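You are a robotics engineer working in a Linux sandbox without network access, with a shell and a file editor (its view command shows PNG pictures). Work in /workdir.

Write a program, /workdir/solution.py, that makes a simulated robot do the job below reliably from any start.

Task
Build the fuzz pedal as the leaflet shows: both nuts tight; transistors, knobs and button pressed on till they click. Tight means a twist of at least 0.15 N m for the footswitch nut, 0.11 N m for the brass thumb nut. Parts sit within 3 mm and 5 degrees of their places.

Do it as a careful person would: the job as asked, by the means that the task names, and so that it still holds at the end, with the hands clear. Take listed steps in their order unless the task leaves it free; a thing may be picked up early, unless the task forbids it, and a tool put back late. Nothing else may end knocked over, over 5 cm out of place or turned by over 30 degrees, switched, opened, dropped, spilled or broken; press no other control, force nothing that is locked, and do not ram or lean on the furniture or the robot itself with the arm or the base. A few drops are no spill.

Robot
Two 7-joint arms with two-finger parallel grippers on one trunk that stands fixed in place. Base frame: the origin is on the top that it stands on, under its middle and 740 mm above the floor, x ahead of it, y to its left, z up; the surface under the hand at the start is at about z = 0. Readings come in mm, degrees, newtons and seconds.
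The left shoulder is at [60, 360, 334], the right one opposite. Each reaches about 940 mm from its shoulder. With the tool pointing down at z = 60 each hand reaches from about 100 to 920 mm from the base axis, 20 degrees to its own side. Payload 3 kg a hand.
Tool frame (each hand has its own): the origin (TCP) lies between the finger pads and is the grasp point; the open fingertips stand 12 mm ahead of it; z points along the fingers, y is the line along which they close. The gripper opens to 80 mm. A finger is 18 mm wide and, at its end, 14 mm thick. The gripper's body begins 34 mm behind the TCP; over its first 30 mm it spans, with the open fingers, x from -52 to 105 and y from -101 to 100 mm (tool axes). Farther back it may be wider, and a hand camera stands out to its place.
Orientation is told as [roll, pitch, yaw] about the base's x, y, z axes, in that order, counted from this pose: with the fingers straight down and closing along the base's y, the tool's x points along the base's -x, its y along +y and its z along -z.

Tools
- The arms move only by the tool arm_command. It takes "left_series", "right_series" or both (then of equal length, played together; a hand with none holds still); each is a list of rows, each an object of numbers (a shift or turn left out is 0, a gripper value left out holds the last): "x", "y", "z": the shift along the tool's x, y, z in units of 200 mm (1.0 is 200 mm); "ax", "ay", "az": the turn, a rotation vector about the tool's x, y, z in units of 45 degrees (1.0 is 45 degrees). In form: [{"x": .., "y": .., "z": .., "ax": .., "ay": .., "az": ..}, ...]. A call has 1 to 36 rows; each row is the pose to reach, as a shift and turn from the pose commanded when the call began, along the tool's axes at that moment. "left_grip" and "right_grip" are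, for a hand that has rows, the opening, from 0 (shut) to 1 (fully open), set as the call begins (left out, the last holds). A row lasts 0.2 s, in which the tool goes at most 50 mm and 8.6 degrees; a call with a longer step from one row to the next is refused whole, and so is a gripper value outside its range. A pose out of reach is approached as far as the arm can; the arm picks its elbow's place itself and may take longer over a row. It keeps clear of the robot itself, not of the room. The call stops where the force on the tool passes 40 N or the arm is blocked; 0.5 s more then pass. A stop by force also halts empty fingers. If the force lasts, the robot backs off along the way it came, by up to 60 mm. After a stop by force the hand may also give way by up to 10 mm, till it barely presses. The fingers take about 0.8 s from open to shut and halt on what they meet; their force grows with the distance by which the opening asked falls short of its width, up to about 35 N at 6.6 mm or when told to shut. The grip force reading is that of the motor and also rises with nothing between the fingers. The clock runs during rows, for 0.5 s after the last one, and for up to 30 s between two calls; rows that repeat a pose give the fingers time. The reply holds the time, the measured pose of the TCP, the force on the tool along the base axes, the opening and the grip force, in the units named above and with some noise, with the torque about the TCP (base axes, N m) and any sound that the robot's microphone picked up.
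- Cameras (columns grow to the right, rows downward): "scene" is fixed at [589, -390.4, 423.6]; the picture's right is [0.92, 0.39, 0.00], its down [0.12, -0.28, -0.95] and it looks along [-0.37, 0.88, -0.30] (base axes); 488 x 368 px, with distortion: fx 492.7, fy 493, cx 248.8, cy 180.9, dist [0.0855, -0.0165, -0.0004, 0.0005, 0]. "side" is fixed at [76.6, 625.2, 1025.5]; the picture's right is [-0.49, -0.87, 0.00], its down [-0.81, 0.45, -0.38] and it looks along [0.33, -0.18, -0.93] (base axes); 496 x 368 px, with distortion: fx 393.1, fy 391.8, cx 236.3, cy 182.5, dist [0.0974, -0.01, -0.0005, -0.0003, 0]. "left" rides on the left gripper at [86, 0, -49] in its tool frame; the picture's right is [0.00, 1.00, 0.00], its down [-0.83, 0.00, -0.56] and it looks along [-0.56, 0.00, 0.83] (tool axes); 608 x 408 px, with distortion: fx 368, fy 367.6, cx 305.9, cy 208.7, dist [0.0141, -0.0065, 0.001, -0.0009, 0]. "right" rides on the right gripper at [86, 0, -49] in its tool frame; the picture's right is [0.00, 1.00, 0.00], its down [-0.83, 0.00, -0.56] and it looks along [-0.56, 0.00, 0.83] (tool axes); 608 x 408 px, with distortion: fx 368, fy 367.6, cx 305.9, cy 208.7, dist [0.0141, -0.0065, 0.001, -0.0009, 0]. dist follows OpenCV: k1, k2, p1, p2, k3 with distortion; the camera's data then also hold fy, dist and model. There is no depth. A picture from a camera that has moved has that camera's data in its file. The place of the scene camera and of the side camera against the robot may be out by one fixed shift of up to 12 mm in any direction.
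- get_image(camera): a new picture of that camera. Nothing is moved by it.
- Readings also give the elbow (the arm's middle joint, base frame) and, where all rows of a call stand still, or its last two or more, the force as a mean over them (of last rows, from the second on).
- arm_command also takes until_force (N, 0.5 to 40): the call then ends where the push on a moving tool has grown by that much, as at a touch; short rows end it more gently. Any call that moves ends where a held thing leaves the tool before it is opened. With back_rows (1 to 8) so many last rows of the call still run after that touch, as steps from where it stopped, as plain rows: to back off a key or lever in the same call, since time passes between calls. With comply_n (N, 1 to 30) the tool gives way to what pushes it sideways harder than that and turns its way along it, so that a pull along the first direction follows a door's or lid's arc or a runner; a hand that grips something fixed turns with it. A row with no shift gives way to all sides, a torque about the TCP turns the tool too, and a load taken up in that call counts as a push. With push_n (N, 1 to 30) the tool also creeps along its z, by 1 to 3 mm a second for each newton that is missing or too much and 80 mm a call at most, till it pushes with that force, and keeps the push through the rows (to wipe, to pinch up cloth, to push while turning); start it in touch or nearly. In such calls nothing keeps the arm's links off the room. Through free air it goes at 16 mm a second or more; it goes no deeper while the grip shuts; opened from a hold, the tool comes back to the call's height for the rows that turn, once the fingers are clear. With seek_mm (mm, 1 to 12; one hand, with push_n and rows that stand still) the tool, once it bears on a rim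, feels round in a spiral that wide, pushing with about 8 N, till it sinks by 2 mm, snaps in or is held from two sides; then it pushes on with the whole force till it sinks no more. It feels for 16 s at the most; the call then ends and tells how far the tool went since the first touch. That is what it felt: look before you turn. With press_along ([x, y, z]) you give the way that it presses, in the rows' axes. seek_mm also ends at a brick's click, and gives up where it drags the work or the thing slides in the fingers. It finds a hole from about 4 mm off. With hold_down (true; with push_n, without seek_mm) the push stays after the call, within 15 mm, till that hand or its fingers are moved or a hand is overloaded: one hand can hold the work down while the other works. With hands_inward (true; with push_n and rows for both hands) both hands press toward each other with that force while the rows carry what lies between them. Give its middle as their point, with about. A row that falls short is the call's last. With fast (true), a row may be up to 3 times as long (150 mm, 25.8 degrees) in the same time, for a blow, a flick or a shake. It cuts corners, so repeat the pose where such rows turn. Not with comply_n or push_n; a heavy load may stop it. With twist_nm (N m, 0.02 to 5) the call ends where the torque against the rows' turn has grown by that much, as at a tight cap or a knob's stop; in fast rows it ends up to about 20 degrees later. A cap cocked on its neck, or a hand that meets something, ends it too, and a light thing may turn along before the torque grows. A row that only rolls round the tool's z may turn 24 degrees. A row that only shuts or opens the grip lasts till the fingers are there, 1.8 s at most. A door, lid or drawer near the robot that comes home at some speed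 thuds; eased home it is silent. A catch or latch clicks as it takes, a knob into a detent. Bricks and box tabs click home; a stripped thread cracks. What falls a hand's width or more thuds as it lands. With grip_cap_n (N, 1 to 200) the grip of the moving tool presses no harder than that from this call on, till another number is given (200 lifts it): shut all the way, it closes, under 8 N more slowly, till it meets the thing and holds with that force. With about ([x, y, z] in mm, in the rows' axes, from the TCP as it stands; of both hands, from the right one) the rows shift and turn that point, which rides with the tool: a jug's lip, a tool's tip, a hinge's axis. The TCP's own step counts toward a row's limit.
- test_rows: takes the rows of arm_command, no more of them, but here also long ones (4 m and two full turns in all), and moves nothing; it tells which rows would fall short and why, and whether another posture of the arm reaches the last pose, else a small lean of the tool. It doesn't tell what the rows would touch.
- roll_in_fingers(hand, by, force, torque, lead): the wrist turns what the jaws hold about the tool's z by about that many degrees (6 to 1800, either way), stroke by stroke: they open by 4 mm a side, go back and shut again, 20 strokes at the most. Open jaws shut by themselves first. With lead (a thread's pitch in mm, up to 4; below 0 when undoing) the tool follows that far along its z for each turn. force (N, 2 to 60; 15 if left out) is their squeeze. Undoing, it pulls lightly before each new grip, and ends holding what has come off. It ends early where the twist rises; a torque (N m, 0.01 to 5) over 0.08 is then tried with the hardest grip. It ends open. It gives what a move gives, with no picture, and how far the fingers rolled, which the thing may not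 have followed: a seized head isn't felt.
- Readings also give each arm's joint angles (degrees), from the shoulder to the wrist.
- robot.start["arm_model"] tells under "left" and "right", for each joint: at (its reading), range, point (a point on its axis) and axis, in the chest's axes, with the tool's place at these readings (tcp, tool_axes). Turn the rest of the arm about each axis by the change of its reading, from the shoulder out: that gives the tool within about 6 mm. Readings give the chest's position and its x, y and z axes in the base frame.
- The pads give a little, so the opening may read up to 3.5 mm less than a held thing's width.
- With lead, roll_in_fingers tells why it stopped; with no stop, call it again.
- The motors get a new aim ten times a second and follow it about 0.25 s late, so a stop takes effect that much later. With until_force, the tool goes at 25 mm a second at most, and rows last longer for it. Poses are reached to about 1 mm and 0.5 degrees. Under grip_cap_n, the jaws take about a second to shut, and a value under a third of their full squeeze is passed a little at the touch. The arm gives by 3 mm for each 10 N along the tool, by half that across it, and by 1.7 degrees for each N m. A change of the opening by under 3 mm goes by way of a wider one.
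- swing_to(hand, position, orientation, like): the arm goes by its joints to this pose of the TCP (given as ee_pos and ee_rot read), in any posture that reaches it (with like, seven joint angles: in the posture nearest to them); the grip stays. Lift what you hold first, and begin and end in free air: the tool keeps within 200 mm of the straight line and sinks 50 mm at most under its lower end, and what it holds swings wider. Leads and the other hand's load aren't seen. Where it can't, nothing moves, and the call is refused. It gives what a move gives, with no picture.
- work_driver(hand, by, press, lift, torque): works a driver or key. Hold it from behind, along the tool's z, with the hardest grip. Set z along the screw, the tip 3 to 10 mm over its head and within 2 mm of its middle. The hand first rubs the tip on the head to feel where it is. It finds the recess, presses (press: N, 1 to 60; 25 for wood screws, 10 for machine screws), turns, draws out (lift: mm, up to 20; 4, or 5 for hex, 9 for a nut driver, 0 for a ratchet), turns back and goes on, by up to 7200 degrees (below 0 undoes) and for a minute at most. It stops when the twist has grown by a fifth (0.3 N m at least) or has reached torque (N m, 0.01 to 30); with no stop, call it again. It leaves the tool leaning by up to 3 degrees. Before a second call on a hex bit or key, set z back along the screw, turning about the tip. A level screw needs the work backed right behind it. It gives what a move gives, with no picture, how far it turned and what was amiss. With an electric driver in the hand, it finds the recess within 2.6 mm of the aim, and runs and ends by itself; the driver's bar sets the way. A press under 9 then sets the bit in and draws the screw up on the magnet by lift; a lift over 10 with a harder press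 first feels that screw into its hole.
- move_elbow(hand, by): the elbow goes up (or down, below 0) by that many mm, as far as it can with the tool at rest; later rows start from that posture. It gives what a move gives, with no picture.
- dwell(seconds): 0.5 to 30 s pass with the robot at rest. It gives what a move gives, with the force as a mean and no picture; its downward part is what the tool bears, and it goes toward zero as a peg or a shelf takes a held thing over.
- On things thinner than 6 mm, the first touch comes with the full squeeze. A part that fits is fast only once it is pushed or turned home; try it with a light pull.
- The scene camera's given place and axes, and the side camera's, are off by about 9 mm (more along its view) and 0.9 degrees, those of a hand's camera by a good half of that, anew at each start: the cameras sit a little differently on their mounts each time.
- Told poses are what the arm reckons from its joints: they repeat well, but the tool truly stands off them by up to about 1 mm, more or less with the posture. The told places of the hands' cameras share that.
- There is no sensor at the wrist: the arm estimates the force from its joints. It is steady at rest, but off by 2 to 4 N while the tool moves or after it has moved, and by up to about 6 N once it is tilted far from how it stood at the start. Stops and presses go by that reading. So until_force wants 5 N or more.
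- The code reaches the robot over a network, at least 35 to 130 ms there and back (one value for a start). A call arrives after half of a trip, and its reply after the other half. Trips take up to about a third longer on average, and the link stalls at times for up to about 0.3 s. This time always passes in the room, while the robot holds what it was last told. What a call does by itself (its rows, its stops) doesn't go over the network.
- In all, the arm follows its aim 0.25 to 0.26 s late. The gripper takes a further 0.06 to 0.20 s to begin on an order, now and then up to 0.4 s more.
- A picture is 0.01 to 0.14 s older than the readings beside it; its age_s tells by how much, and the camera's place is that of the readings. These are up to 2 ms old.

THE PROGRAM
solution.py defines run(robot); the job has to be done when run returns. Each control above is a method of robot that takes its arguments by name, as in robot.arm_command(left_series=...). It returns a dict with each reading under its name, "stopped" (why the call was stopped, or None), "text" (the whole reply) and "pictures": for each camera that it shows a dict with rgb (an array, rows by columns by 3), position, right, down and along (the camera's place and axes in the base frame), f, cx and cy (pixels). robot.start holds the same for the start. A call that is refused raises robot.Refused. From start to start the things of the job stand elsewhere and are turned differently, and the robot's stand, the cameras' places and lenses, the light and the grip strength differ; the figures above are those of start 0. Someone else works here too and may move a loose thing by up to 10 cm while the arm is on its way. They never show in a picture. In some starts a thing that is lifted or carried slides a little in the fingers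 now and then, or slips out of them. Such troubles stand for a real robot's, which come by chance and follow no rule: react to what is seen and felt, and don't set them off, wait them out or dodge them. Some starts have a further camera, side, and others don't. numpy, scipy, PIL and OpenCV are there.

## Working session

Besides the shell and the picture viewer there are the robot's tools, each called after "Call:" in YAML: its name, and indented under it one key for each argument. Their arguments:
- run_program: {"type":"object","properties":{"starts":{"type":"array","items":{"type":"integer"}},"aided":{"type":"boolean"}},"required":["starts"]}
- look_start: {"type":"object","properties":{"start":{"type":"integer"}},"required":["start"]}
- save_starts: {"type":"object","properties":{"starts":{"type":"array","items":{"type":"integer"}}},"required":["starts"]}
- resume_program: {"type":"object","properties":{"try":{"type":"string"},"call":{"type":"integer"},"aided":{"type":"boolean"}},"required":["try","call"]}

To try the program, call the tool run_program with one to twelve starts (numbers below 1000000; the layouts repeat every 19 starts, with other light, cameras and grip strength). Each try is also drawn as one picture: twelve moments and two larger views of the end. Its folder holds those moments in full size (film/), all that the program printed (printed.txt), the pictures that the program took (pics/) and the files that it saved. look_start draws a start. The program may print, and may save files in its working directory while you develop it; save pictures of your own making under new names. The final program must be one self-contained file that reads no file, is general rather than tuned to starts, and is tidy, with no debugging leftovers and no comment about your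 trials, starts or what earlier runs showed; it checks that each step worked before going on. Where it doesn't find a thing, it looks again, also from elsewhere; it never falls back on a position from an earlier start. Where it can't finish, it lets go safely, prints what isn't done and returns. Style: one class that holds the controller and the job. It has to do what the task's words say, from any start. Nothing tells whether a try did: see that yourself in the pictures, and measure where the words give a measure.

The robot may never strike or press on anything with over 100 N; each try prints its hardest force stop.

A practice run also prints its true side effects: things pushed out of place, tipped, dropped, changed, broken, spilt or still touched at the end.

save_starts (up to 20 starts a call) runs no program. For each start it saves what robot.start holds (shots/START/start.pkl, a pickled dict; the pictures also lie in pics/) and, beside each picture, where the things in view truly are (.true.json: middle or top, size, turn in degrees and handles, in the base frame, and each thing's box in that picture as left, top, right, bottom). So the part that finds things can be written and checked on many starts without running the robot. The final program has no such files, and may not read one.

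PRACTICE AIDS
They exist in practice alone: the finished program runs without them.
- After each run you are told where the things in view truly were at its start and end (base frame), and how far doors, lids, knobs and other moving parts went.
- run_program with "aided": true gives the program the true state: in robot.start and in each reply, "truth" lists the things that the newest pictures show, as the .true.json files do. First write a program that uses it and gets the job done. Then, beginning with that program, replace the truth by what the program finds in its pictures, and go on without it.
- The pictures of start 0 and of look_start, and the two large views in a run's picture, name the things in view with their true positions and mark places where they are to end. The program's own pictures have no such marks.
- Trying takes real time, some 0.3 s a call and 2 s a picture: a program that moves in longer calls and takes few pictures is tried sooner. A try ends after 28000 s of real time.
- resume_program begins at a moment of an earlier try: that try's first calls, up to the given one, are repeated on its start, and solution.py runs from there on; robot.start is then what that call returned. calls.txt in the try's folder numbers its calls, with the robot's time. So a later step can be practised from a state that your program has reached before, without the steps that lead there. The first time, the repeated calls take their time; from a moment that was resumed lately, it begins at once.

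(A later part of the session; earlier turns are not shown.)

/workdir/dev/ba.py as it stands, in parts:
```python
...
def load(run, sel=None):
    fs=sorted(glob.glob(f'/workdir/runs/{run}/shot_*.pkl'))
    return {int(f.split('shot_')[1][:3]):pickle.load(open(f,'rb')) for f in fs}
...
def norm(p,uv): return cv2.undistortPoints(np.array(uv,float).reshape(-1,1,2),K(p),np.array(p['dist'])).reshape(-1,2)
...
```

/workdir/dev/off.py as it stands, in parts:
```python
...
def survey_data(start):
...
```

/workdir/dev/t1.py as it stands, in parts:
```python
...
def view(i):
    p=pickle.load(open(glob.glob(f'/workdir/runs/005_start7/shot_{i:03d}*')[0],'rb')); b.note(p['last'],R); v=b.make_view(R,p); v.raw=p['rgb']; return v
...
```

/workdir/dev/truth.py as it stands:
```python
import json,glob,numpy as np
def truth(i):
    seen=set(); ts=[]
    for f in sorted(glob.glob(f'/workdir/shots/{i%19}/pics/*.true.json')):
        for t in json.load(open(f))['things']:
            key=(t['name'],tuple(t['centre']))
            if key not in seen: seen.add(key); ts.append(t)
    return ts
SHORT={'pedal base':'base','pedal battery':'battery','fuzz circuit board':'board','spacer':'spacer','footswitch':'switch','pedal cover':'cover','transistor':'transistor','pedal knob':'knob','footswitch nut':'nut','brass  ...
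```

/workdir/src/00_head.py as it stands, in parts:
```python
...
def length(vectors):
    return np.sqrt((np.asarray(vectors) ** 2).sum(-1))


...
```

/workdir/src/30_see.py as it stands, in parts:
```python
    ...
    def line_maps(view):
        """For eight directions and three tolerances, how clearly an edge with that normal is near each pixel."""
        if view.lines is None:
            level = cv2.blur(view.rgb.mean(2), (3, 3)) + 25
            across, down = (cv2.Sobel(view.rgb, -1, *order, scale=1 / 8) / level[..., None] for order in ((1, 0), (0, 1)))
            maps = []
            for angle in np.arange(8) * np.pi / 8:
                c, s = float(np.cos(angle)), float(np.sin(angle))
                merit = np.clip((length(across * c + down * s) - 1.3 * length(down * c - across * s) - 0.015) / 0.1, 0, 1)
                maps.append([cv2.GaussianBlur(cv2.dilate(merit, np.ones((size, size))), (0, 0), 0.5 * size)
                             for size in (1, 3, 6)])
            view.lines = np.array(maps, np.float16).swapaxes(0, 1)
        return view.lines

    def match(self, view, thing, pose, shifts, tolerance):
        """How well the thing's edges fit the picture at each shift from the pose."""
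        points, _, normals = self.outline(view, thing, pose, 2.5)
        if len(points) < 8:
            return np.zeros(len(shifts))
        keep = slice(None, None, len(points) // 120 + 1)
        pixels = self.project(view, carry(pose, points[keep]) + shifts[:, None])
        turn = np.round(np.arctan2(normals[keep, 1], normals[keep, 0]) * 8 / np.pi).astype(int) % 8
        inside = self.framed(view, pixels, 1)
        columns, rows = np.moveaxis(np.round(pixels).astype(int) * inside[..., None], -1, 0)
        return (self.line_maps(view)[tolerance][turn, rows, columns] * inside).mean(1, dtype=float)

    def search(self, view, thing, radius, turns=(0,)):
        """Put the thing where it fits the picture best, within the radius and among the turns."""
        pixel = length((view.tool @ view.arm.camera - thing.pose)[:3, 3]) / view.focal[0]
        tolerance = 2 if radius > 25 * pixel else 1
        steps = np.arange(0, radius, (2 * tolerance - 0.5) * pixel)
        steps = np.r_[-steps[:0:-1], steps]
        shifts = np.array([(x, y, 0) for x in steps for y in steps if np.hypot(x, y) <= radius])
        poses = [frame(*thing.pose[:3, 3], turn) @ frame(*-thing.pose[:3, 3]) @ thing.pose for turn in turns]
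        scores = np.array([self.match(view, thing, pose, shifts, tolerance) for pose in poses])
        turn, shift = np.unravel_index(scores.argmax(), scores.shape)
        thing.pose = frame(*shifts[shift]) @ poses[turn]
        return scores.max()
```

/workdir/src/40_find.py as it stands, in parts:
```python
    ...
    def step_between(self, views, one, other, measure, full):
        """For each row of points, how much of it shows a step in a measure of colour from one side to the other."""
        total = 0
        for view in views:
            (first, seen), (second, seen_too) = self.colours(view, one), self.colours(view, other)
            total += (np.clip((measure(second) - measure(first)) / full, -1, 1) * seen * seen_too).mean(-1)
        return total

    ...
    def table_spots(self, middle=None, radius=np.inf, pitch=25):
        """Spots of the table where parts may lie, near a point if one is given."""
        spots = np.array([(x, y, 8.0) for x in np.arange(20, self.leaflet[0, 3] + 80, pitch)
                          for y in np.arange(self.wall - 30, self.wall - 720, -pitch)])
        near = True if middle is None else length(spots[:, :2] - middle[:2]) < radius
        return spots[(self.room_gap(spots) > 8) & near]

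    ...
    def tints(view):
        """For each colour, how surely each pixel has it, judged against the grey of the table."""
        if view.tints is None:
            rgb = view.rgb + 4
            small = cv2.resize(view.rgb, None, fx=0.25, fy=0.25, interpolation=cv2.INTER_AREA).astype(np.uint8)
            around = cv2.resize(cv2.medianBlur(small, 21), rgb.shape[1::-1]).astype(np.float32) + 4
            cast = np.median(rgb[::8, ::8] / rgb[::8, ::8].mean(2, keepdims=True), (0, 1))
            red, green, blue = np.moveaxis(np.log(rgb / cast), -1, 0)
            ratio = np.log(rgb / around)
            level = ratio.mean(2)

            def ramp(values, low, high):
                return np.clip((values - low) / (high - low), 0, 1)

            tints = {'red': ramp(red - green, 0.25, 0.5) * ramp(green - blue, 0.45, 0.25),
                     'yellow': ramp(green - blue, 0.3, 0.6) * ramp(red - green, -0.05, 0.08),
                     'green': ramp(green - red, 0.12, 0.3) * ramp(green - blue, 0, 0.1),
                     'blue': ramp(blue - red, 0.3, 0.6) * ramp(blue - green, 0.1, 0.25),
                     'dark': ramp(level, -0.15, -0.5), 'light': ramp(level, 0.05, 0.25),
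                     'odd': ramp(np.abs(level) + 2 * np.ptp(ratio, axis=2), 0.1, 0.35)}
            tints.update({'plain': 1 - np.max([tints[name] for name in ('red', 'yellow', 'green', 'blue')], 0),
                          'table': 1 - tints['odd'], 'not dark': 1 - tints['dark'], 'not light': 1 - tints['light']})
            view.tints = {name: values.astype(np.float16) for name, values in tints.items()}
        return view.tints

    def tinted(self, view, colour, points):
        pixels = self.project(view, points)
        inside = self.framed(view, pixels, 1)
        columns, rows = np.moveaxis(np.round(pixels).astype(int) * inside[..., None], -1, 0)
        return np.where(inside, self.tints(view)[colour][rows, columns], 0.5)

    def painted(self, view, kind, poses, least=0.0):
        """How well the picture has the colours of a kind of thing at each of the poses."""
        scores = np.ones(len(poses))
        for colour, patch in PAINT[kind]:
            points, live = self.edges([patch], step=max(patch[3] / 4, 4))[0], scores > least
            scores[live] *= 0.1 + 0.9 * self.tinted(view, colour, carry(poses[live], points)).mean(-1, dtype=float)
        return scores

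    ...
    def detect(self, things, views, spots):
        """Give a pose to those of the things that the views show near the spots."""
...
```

```bash
cd /workdir; cat dev/off.py dev/show.py dev/t5.py; cat > dev/moved.py <<'E'
import pickle,sys,glob,numpy as np
# things that moved between pictures, by the truth
for run in sys.argv[1:]:
    last={}
    for f in sorted(glob.glob(f'runs/{run}/shot_*.pkl')):
        d=pickle.load(open(f,'rb')) if False else None
E
python3 - <<'E'
import pickle,types
d=pickle.load(open('/workdir/runs/032_start72/shot_100.pkl','rb'))
print(d['truth'][0]); print(len(d['truth']),[t['name'] for t in d['truth']])
E
```

```text
import pickle,glob,sys,time,json
exec(''.join(open(f).read() for f in sorted(glob.glob('/workdir/src/*.py'))))
exec(open('/workdir/dev/truth.py').read())
np.set_printoptions(suppress=True, precision=2, linewidth=200)
KIND={'pedal base':'base','pedal battery':'battery','fuzz circuit board':'board','spacer':'spacer','footswitch':'footswitch','pedal cover':'cover','transistor':'transistor','pedal knob':'knob','footswitch nut':'footswitch nut','brass thumb nut':'thumb nut','footswitch button':'button'}
def builder(start):
    class R: pass
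    R.start=pickle.load(open(f'/workdir/shots/{start%19}/start.pkl','rb'))
    return PedalBuilder(R)
def overlay(b,view,things,zoom=2,crop=None):
    im=cv2.resize(np.clip(view.raw if hasattr(view,'raw') else view.rgb,0,255).astype(np.uint8)[...,::-1].copy(),None,fx=zoom,fy=zoom,interpolation=cv2.INTER_CUBIC)
    allp=[]
    for t in things:
        P,uv,n=b.outline(view,t)
        if len(P)<2: continue
        d,w=b.nearest_edges(view,uv,n,1.5); allp.append(uv)
        for p,a,c in zip((uv+.5)*zoom-.5,d,w): cv2.circle(im,(int(round(p[0])),int(round(p[1]))),1 if zoom>1.5 else 0,(255,0,255) if c>.3 and abs(a)<.9 else (255,255,0),-1)
    if crop:
        c=(np.vstack(allp).min(0)+np.vstack(allp).max(0))/2*zoom if allp else (300*zoom,200*zoom)
        im=cv2.getRectSubPix(im,crop,(float(int(c[0]))+.5,float(int(c[1]))+.5))
    return im
def sheet(T,cols,out='/workdir/pics/s.png'):
    T=list(T)
    while len(T)%cols: T.append(T[0]*0)
    cv2.imwrite(out,np.vstack([np.hstack(T[r:r+cols]) for r in range(0,len(T),cols)]))
def shot(b,run,i):
    d=pickle.load(open(glob.glob(f'/workdir/runs/{run}*/shot_{i:03d}.pkl')[0],'rb'))
    arm=b.arms[d['arm']=='right']; arm.pose=d['pose']; arm.gap=d['gap']; arm.camera=d['camera']
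    b.things=[SimpleNamespace(**t) for t in d['things']]; arm.load=None
    for t,l in zip(b.things,d['load']):
        if l: arm.load=t; t.pose=arm.pose@t.grip
    v=b.make_view(arm,d['pic']); v.raw=d['pic']['rgb']; v.truth=d['truth']; return v
def world(start):
    b=builder(start); T=truth(start); s=start%19
    b.wall={2:650,17:650,0:850,18:850}.get(s,550)
    for t in T:
        if t['name']=='pedal leaflet': b.leaflet=frame(*t['centre'][:2],0,t['yaw']+90)@frame(-96.5)
        if t['name'] in KIND: b.things.append(SimpleNamespace(kind=KIND[t['name']],pose=frame(t['centre'][0],t['centre'][1],0,t['yaw']+90)))
    if s in (0,2): b.leaflet=frame(523,b.wall-380)
    for a in b.arms: a.calibrated=True
    return b
SEATS=[('battery',30,0,6),('board',27.5,0,26),('transistor',10,13.5,27.65),('transistor',10,-13.5,27.65),('spacer',-14,0,27.65),('spacer',70,0,27.65),('footswitch',-62,0,18),('cover',0,0,6),('thumb nut',70,0,49),('footswitch nut',-62,0,49),('knob',38,14.5,50),('knob',38,-14.5,50),('button',-62,0,60)]
def survey_data(start):
    d=glob.glob(f'/workdir/runs/*_start{start}/survey.pkl')[-1][:-11]; S=pickle.load(open(d+'/survey.pkl','rb'))
    class R: pass
    R.start=pickle.load(open(d+'/start.pkl','rb')); b=PedalBuilder(R); b.wall,b.leaflet=S['wall'],S['leaflet']; views=[]
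    b.cams0=[a.camera for a in b.arms]
    for f in sorted(glob.glob(d+'/shot_*.pkl'))[:S['n']]:
        s=pickle.load(open(f,'rb')); arm=b.arms[s['arm']=='right']; arm.pose=s['pose']; arm.gap=s['gap']
        v=b.make_view(arm,s['pic']); v.raw=s['pic']['rgb']; views.append(v)
    for a,c,k in zip(b.arms,S['cams'],S['cal']): a.camera,a.calibrated=c,k
    K={**KIND,'control knob':'guitar knob','switch tip':'guitar switch tip'}
    b.true=[SimpleNamespace(kind=K[t['name']],pose=frame(*t['centre'][:2],0,t['yaw']+90)) for t in S['truth'] if t['name'] in K]
    b.all_true=S['truth']
    return b,views
exec(open('/workdir/dev/off.py').read())
# show.py run cols zoom overlay ids...
run=sys.argv[1]; b=builder(int(glob.glob(f'/workdir/runs/{run}*')[0].split('start')[1])); T=[]
ids=[]
for a in sys.argv[5:]: ids+=list(range(int(a.split('-')[0]),int(a.split('-')[-1])+1))
for i in ids:
    v=shot(b,run,i); im=overlay(b,v,b.things if sys.argv[4]=='1' else [],float(sys.argv[3])); cv2.putText(im,str(i),(3,14),0,0.5,(0,255,255)); T.append(im)
sheet(T,int(sys.argv[2]))
exec(open('/workdir/dev/off.py').read())
for s in map(int,sys.argv[1:]) if sys.argv[1:] else range(19):
    b=world(s); base=[t for t in b.things if t.kind=='base'][0]; done=[]; out=[]; t0=time.time()
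    for a in b.arms: a.q=a.parked
    for kind,x,y,z in SEATS:
        T=[t for t in b.things if t.kind==kind and not any(t is d for d in done)]
        if not T: out.append(kind+' MISSING'); continue
        t=T[0]; seat=base.pose@frame(x,y,z); p=b.plan(t,[seat]); d=t.pose[:2,3]-(60,360)
        where=f'{t.pose[:2,3]} d{length(d):.0f} az{np.degrees(np.arctan2(d[1],d[0])):.0f}'
        if not p:
            f=b.plan(t,b.free_places(t,base.pose[:3,3]),True)
            if f:
                t.pose=f.put.place; p=b.plan(t,[seat]); out.append(f'\n   {kind} {where} relay {f.arm.name} cost {f.cost:.1f} lean {np.degrees(np.arcsin(f.grip.pose[2,0])):.0f} at {f.grip.pose[:3,3]} then {p and p.arm.name}\n  ')
            else: out.append(f'\n   {kind} {where} IMPOSSIBLE\n  ')
        else: out.append(f'{p.arm.name[0]}{p.cost:.0f}')
        if p: p.arm.q=p.put.posture; o=b.other(p.arm); o.q=o.parked
        t.pose=seat; done.append(t)
    print(s,*out,f'({time.time()-t0:.0f}s)')
{'name': 'pedal base', 'centre': [345.0, 171.0, 29.0], 'size': [64.0, 180.0, 57.0], 'yaw': -96.0, 'tilt': 0, 'foot_top_z': [0.0, 57.0]}
16 ['pedal base', 'pedal battery', 'fuzz circuit board', 'spacer', 'spacer', 'footswitch', 'pedal cover', 'transistor', 'pedal knob', 'transistor', 'pedal knob', 'footswitch nut', 'brass thumb nut', 'footswitch button', 'pedal leaflet', 'control knob']
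```

```bash
cd /workdir; ls pics | head -40; ls start0/pics; python3 - <<'E'
import json
d=json.load(open('/workdir/shots/7/pics/000_scene.true.json')) if __import__('os').path.exists('/workdir/shots/7/pics/000_scene.true.json') else None
import glob
print(glob.glob('/workdir/shots/7/*')+glob.glob('/workdir/shots/7/pics/*'))
print(str(d)[:1500])
E
```

```text
a.png
all_left.png
all_scene.png
all_side.png
b.png
layouts.png
leaf.png
leaf2.png
rooms.png
s.png
s1.png
000_left.json
000_left.png
000_right.json
000_right.png
000_scene.json
000_scene.png
000_side.json
000_side.png
['/workdir/shots/7/start.pkl', '/workdir/shots/7/pics', '/workdir/shots/7/pics/000_scene.png', '/workdir/shots/7/pics/000_left.json', '/workdir/shots/7/pics/000_left.png', '/workdir/shots/7/pics/000_side.true.json', '/workdir/shots/7/pics/000_scene.json', '/workdir/shots/7/pics/000_scene.true.json', '/workdir/shots/7/pics/000_right.true.json', '/workdir/shots/7/pics/000_right.png', '/workdir/shots/7/pics/000_left.true.json', '/workdir/shots/7/pics/000_side.json', '/workdir/shots/7/pics/000_right.json', '/workdir/shots/7/pics/000_side.png']
{'time_s': 0.0, 'things': [{'name': 'pedal base', 'centre': [396.0, 163.0, 29.0], 'size': [64.0, 180.0, 57.0], 'yaw': -75.0, 'tilt': 0, 'foot_top_z': [0.0, 57.0], 'box': [208, 104, 260, 195]}, {'name': 'pedal battery', 'centre': [237.0, 137.0, 9.0], 'size': [26.0, 48.0, 18.0], 'yaw': -152.0, 'tilt': 0, 'foot_top_z': [0.0, 18.0], 'box': [230, 216, 259, 240]}, {'name': 'fuzz circuit board', 'centre': [250.0, 36.0, 18.0], 'size': [46.0, 103.0, 36.0], 'yaw': -88.0, 'tilt': 0, 'foot_top_z': [0.0, 36.0], 'box': [285, 196, 312, 250]}, {'name': 'spacer', 'centre': [337.0, -62.0, 9.0], 'size': [13.0, 13.0, 17.0], 'yaw': -91.0, 'tilt': 0, 'foot_top_z': [0.0, 17.0], 'box': [345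, 174, 354, 183]}, {'name': 'spacer', 'centre': [150.0, -6.0, 9.0], 'size': [13.0, 13.0, 17.0], 'yaw': 130.0, 'tilt': 0, 'foot_top_z': [0.0, 17.0], 'box': [318, 272, 327, 280]}, {'name': 'footswitch', 'centre': [455.0, 50.0, 25.0], 'size': [20.0, 20.0, 50.0], 'yaw': 74.0, 'tilt': 0, 'foot_top_z': [0.0, 50.0], 'box': [284, 111, 297, 129]}, {'name': 'pedal cover', 'centre': [347.0, 288.0, 22.0], 'size': [56.0, 172.0, 43.0], 'yaw': 84.0, 'tilt': 0, 'foot_top_z': [0.0, 43.0], 'box': [142, 122, 190, 216]}, {'name': 'transistor', 'centre': [229.0, 264.0, 8.0], 'size': [10.0, 10.0, 15.0], 'yaw': -97.0, 'tilt': 0, 'foot_top_z': [0.0, 15.0], 'box': [174, 228, 180, 234]}, {'name': 'pedal knob', 'centre': [258.0, 198.0, 8.0], 'size': [17.0, 17.0, 15.0], 'yaw': 38.0, 'tilt': 0, 'foot_top_z': [0.0, 15.0], 'box': [208, 211, 217
```

View /workdir/runs/032_start72/film.png

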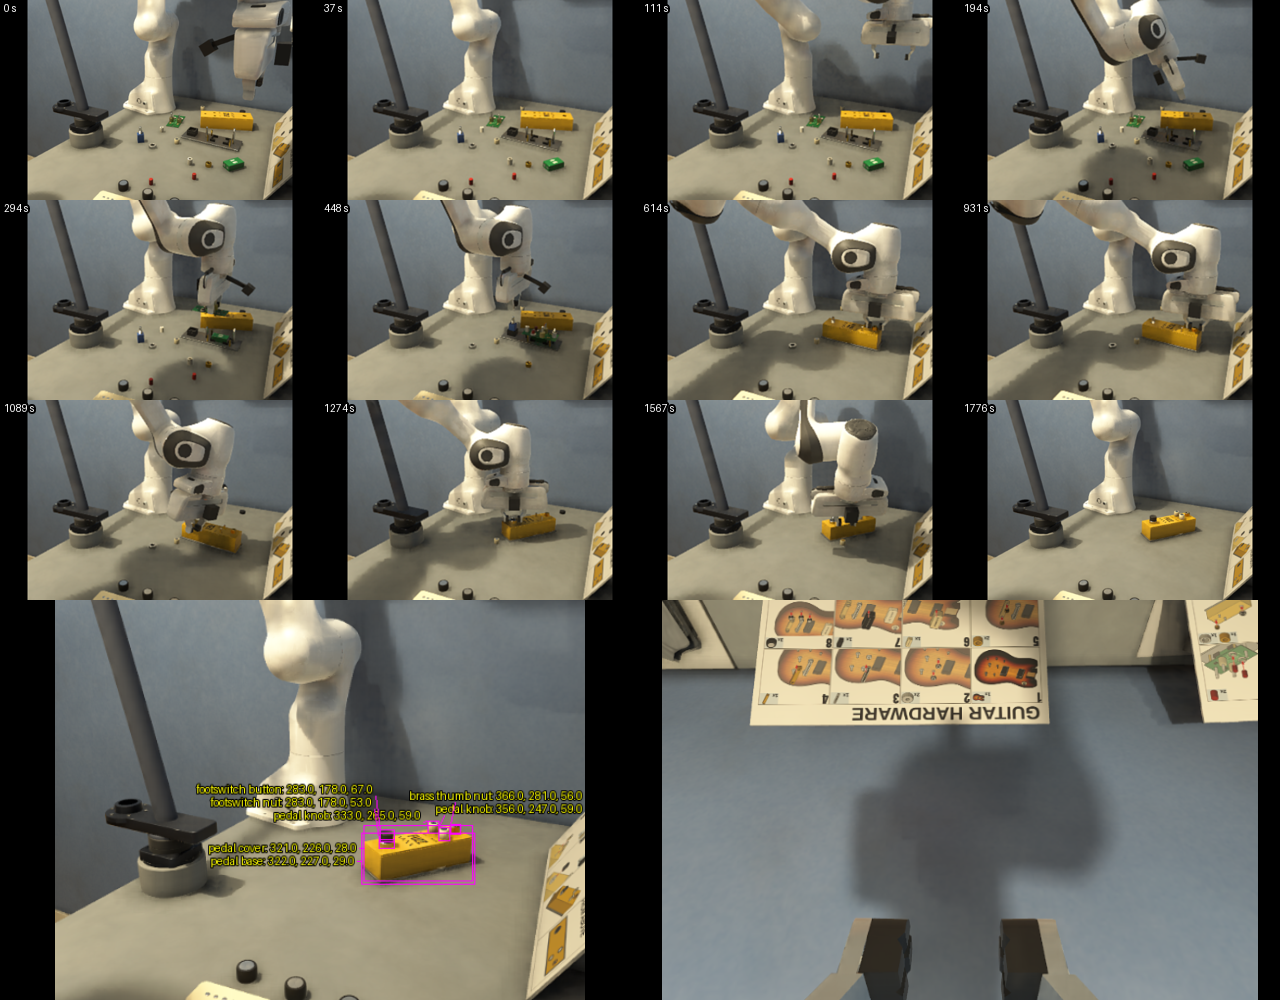

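View /workdir/pics/leaf2.png

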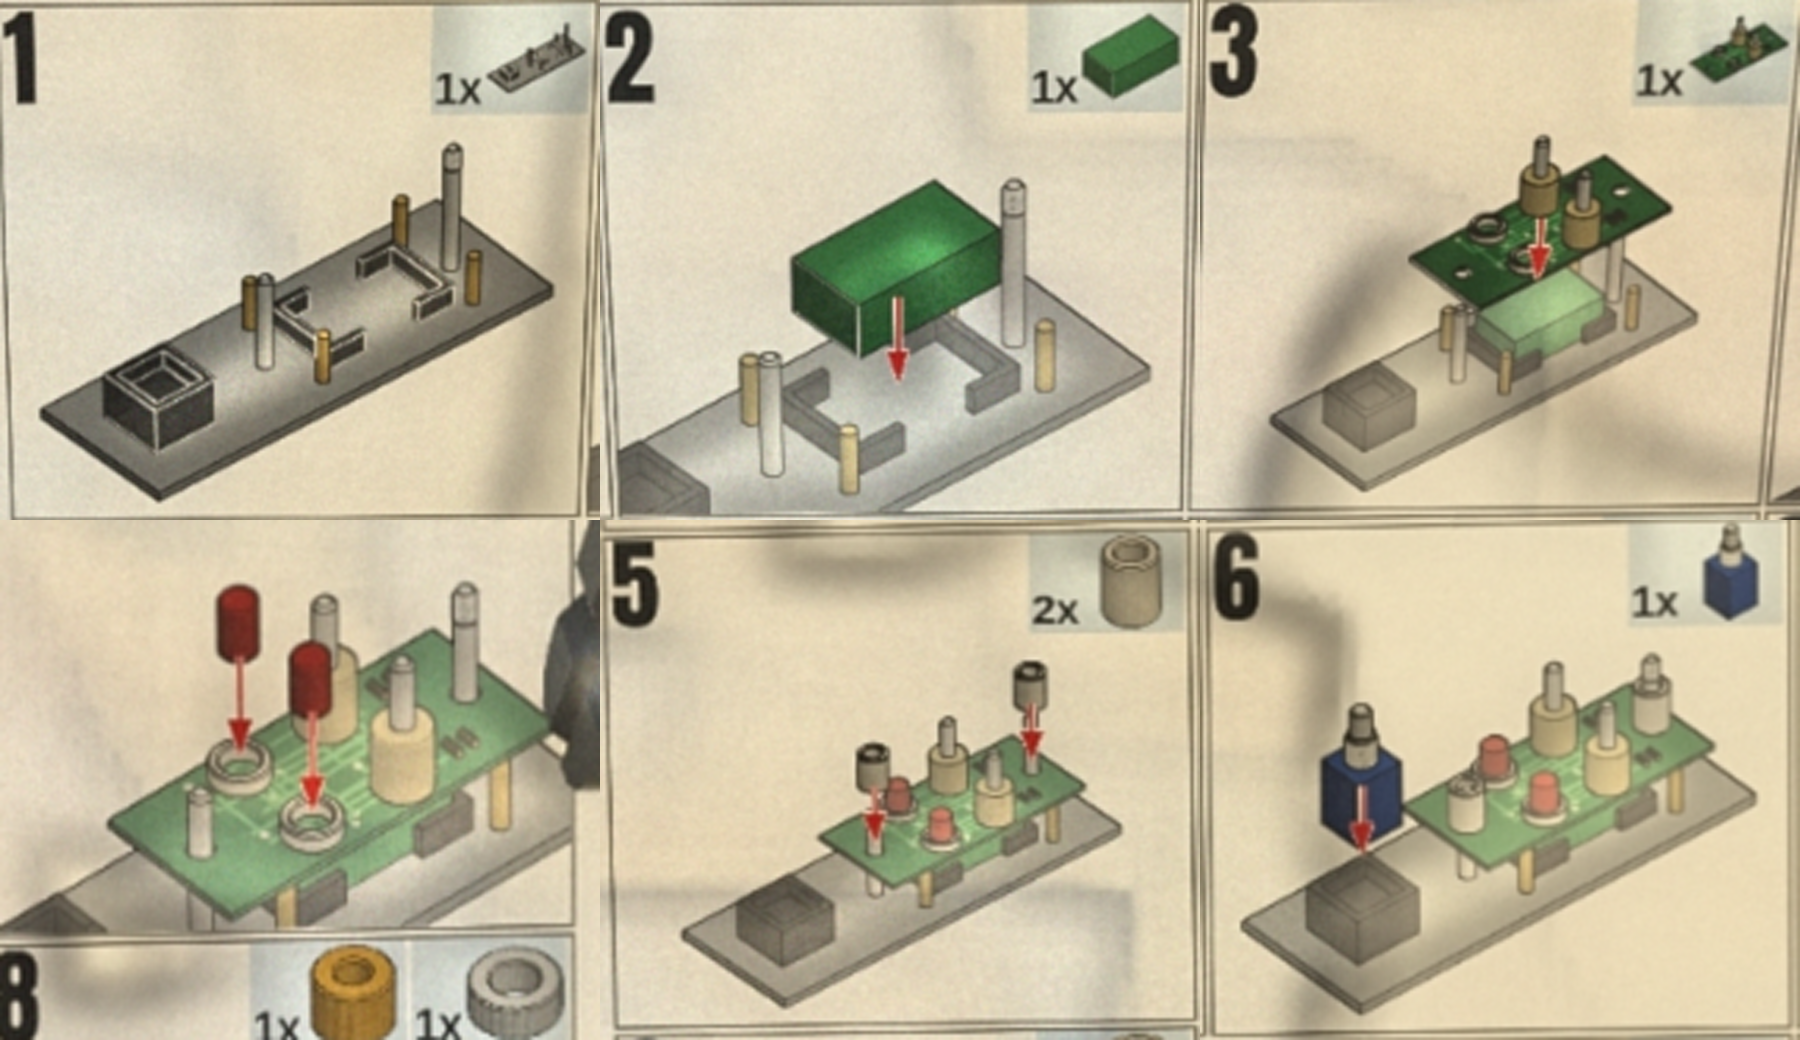

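View /workdir/pics/layouts.png

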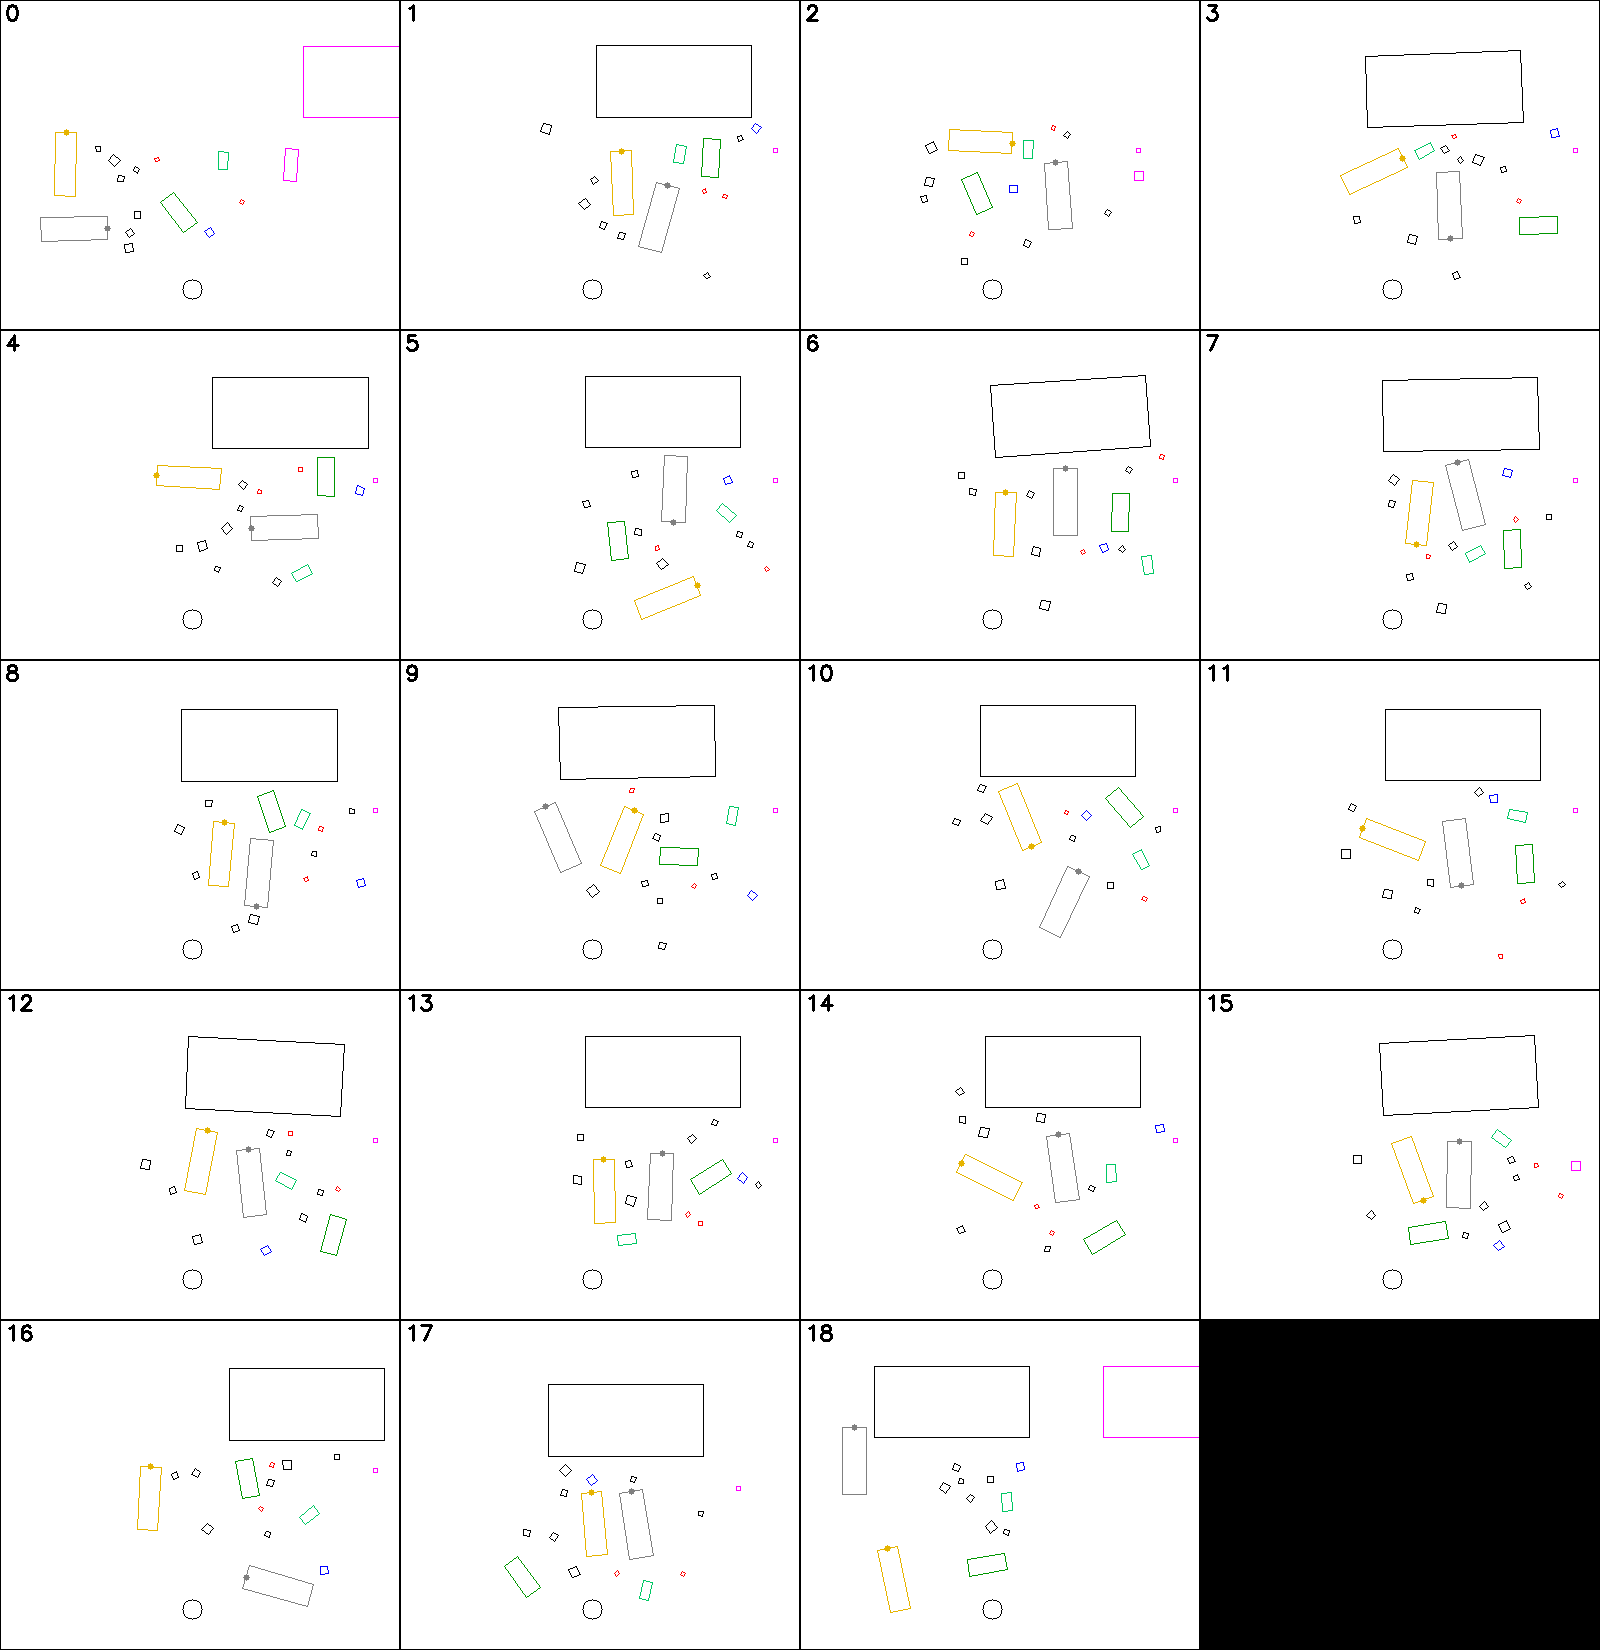

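```bash
cd /workdir; cat dev/truth.py; python3 - <<'E'
import pickle,glob,numpy as np
from types import SimpleNamespace
for run in ['032_start57','032_start59','032_start64','032_start69','032_start72']:
    prev=None
    for f in sorted(glob.glob(f'runs/{run}/shot_*.pkl')):
        d=pickle.load(open(f,'rb'))
        T=d['truth'] or []
        if prev is None: prev={}
        load=[t['kind'] for t,l in zip(d['things'],d['load']) if l]
        for t in T:
            c=np.array(t['centre']); L=prev.setdefault(t['name'],[])
            if not any(np.linalg.norm(c-p)<4 for p in L):
                n={'spacer':2,'transistor':2,'pedal knob':2,'control knob':3}.get(t['name'],1)
                if len(L)>=n and t['foot_top_z'][0]<3 and np.linalg.norm(c-d['pose'][:3,3])>40: print(run,f[-7:-4],t['name'],c,t['yaw'],t['tilt'],'was',L[-1])
                L.append(c)
E
```

```text
import json,glob,numpy as np
def truth(i):
    seen=set(); ts=[]
    for f in sorted(glob.glob(f'/workdir/shots/{i%19}/pics/*.true.json')):
        for t in json.load(open(f))['things']:
            key=(t['name'],tuple(t['centre']))
            if key not in seen: seen.add(key); ts.append(t)
    return ts
SHORT={'pedal base':'base','pedal battery':'battery','fuzz circuit board':'board','spacer':'spacer','footswitch':'switch','pedal cover':'cover','transistor':'transistor','pedal knob':'knob','footswitch nut':'nut','brass thumb nut':'thumb','footswitch button':'button'}
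032_start57 030 fuzz circuit board [322. 477.  18.] -153.0 0 was [324. 376.  90.]
032_start59 034 pedal battery [410.  39.   9.] -90.0 0 was [438. 264.  81.]
032_start59 045 fuzz circuit board [371.  58.  18.] -90.0 0 was [343. 414.  90.]
032_start59 056 transistor [371.  37.   8.] -100.0 0 was [474. 202.  80.]
032_start59 067 transistor [350.  98.   8.] 34.0 0 was [256. 403.  80.]
032_start64 082 footswitch [350. 105.  10.] -105.0 90 was [337. 148.  43.]
032_start64 082 pedal cover [374.  50.  22.] 102.0 180 was [464. 180. 100.]
032_start72 039 fuzz circuit board [308.  79.  18.] -92.0 0 was [185. 263.  90.]
032_start72 094 pedal base [345. 171.  29.] -96.0 0 was [343. 181.  29.]
032_start72 101 pedal base [322. 226.  29.] -39.0 0 was [345. 171.  29.]
032_start72 107 pedal knob [330. 143.   8.] 26.0 0 was [384. 181. 129.]
032_start72 127 pedal knob [349. 103.   8.] 41.0 0 was [343. 120.  79.]
032_start72 138 pedal knob [482. 195.   8.] 130.0 0 was [255. 404.  79.]
032_start72 155 footswitch button [350. 104.   6.] -117.0 0 was [383. 455.  79.]
```

```bash
cd /workdir; cp -r src src_v1; python3 - <<'E'
import re
def sub(f,a,b,n=1):
    s=open(f).read(); assert s.count(a)>=1,(f,a); open(f,'w').write(s.replace(a,b) if n==0 else s.replace(a,b,n))
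H,A,S,F='src/00_head.py','src/20_arm.py','src/30_see.py','src/40_find.py'
# ---- memory
sub(S,"""        \"\"\"For eight directions and three tolerances, how clearly an edge with that normal is near each pixel.\"\"\"""",
"""        \"\"\"For two tolerances and eight directions, how clearly (0 to 255) an edge with that normal is near each pixel.\"\"\"""")
sub(S,"""                merit = np.clip((length(across * c + down * s) - 1.3 * length(down * c - across * s) - 0.015) / 0.1, 0, 1)
                maps.append([cv2.GaussianBlur(cv2.dilate(merit, np.ones((size, size))), (0, 0), 0.5 * size)
                             for size in (1, 3, 6)])
            view.lines = np.array(maps, np.float16).swapaxes(0, 1)""",
"""                normal, along = (np.sqrt(cv2.transform(slope * slope, np.ones((1, 3))))
                                 for slope in (across * c + down * s, down * c - across * s))
                merit = np.clip((normal - 1.3 * along - 0.015) * 2550, 0, 255).astype(np.uint8)
                maps.append([cv2.GaussianBlur(cv2.dilate(merit, np.ones((size, size))), (0, 0), 0.5 * size) for size in (3, 6)])
            view.lines = np.swapaxes(maps, 0, 1)""")
sub(S,"[turn, rows, columns] * inside).mean(1, dtype=float)","[turn, rows, columns] * inside).mean(1) / 255")
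sub(S,"""        tolerance = 2 if radius > 25 * pixel else 1
        steps = np.arange(0, radius, (2 * tolerance - 0.5) * pixel)""","""        tolerance = int(radius > 25 * pixel)
        steps = np.arange(0, radius, (2 * tolerance + 1.5) * pixel)""")
sub(S,"""        shifts = np.array([(x, y, 0) for x in steps for y in steps if np.hypot(x, y) <= radius])""",
"""        shifts = np.stack(np.meshgrid(steps, steps, 0), -1).reshape(-1, 3)
        shifts = shifts[length(shifts) <= radius]""")
sub(F,"""            view.tints = {name: values.astype(np.float16) for name, values in tints.items()}""",
"""            view.tints = {name: (255 * values).astype(np.uint8) for name, values in tints.items()}""")
sub(F,"self.tints(view)[colour][rows, columns], 0.5)","self.tints(view)[colour][rows, columns] / 255, 0.5)")
sub(F,"For each colour, how surely each pixel has it,","For each colour, how surely (0 to 255) each pixel has it,")
sub(F,".mean(-1, dtype=float)",".mean(-1)")
E
sed -n 1,60p dev/t14.py
```

```text
exec(open('/workdir/dev/off.py').read())
ALL=[k for k,*_ in SEATS]+['base']+['guitar knob']*3+['guitar switch tip']
for s in map(int,sys.argv[1:]):
    b,views=survey_data(s); views=views[2:]; spots=b.table_spots(); t0=time.time()
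    b.things=[SimpleNamespace(kind=k,pose=None) for k in ALL]
    b.detect(b.things,views,spots); out=[]; 
    for t in b.true:
        near=[k for k in b.things if k.pose is not None and length(k.pose[:2,3]-t.pose[:2,3])<10]
        riv=max([(k.score,k.kind) for k in b.candidates if k.kind!=t.kind and length(k.pose[:2,3]-t.pose[:2,3])<10],default=(0,''))
        if not near or near[0].kind!=t.kind: out.append(f'!!MISS {t.kind} {t.pose[:2,3]} {[(k.kind,k.score) for k in near]}'); continue
        k=near[0]; o=offset(t.pose,k.pose); m=360/len(SYMMETRY.get(k.kind,[0]*9999)); a=(o[5]+m/2)%m-m/2
        out.append(f"{t.kind[:2]+t.kind[-1]} {k.score*100:.0f}"+(f'!({riv[1]} {riv[0]*100:.0f})' if riv[0]>k.score-.15 else '')+(f'!{o[:2]} {a:.0f}' if length(o[:2])>3 or abs(a)>4 else ''))
    F=sorted([k for k in b.candidates if all(length(k.pose[:2,3]-t.pose[:2,3])>=10 for t in b.true) and not b.overlaps(k)],key=lambda k:-k.score)
    print('start',s,f'{time.time()-t0:.0f}s',*out,'\n    false',[(k.kind,k.pose[:2,3].round().tolist(),round(float(k.score),2)) for k in F[:2]],flush=True)
```

```bash
cd /workdir; cat > dev/prof.py <<'E'
exec(open('/workdir/dev/off.py').read())
import cProfile,pstats,resource
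b,views=survey_data(44); views=views[2:]; spots=b.table_spots()
p=cProfile.Profile(); p.enable()
b.detect(b.things,views,spots)
p.disable(); pstats.Stats(p).sort_stats('cumtime').print_stats(18)
print([(t.kind,t.pose is not None) for t in b.things if t.pose is None], resource.getrusage(0).ru_maxrss/1e3)
E
python3 dev/prof.py 2>&1 | cut -c1-150 | tail -28
```

```text
         6475466 function calls in 28.030 seconds

   Ordered by: cumulative time
   List reduced from 217 to 18 due to restriction <18>

   ncalls  tottime  percall  cumtime  percall filename:lineno(function)
        1    0.007    0.007   28.030   28.030 <string>:971(detect)
      109    0.039    0.000   16.294    0.149 <string>:937(judge)
      156    0.395    0.003   11.485    0.074 <string>:920(proposals)
     2768    0.263    0.000   10.005    0.004 <string>:655(outline)
     2370    0.940    0.000    9.395    0.004 <string>:906(tinted)
      612    0.238    0.000    8.793    0.014 <string>:912(painted)
    13971    4.391    0.000    7.996    0.001 <string>:559(project)
      456    0.066    0.000    7.881    0.017 <string>:750(search)
     1400    0.319    0.000    7.522    0.005 <string>:738(match)
      456    0.504    0.001    6.838    0.015 <string>:682(fit)
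     4826    0.677    0.000    5.233    0.001 <string>:579(edges)
   286757    4.773    0.000    4.773    0.000 {method 'reduce' of 'numpy.ufunc' objects}
     9277    1.682    0.000    3.463    0.000 <string>:610(hidden)
    41311    3.084    0.000    3.213    0.000 <string>:47(carry)
     3323    0.157    0.000    3.063    0.001 <string>:643(in_sight)
    76616    1.344    0.000    3.036    0.000 <string>:584(line)
   172460    0.135    0.000    2.015    0.000 {method 'sum' of 'numpy.ndarray' objects}


[] 320.06
```

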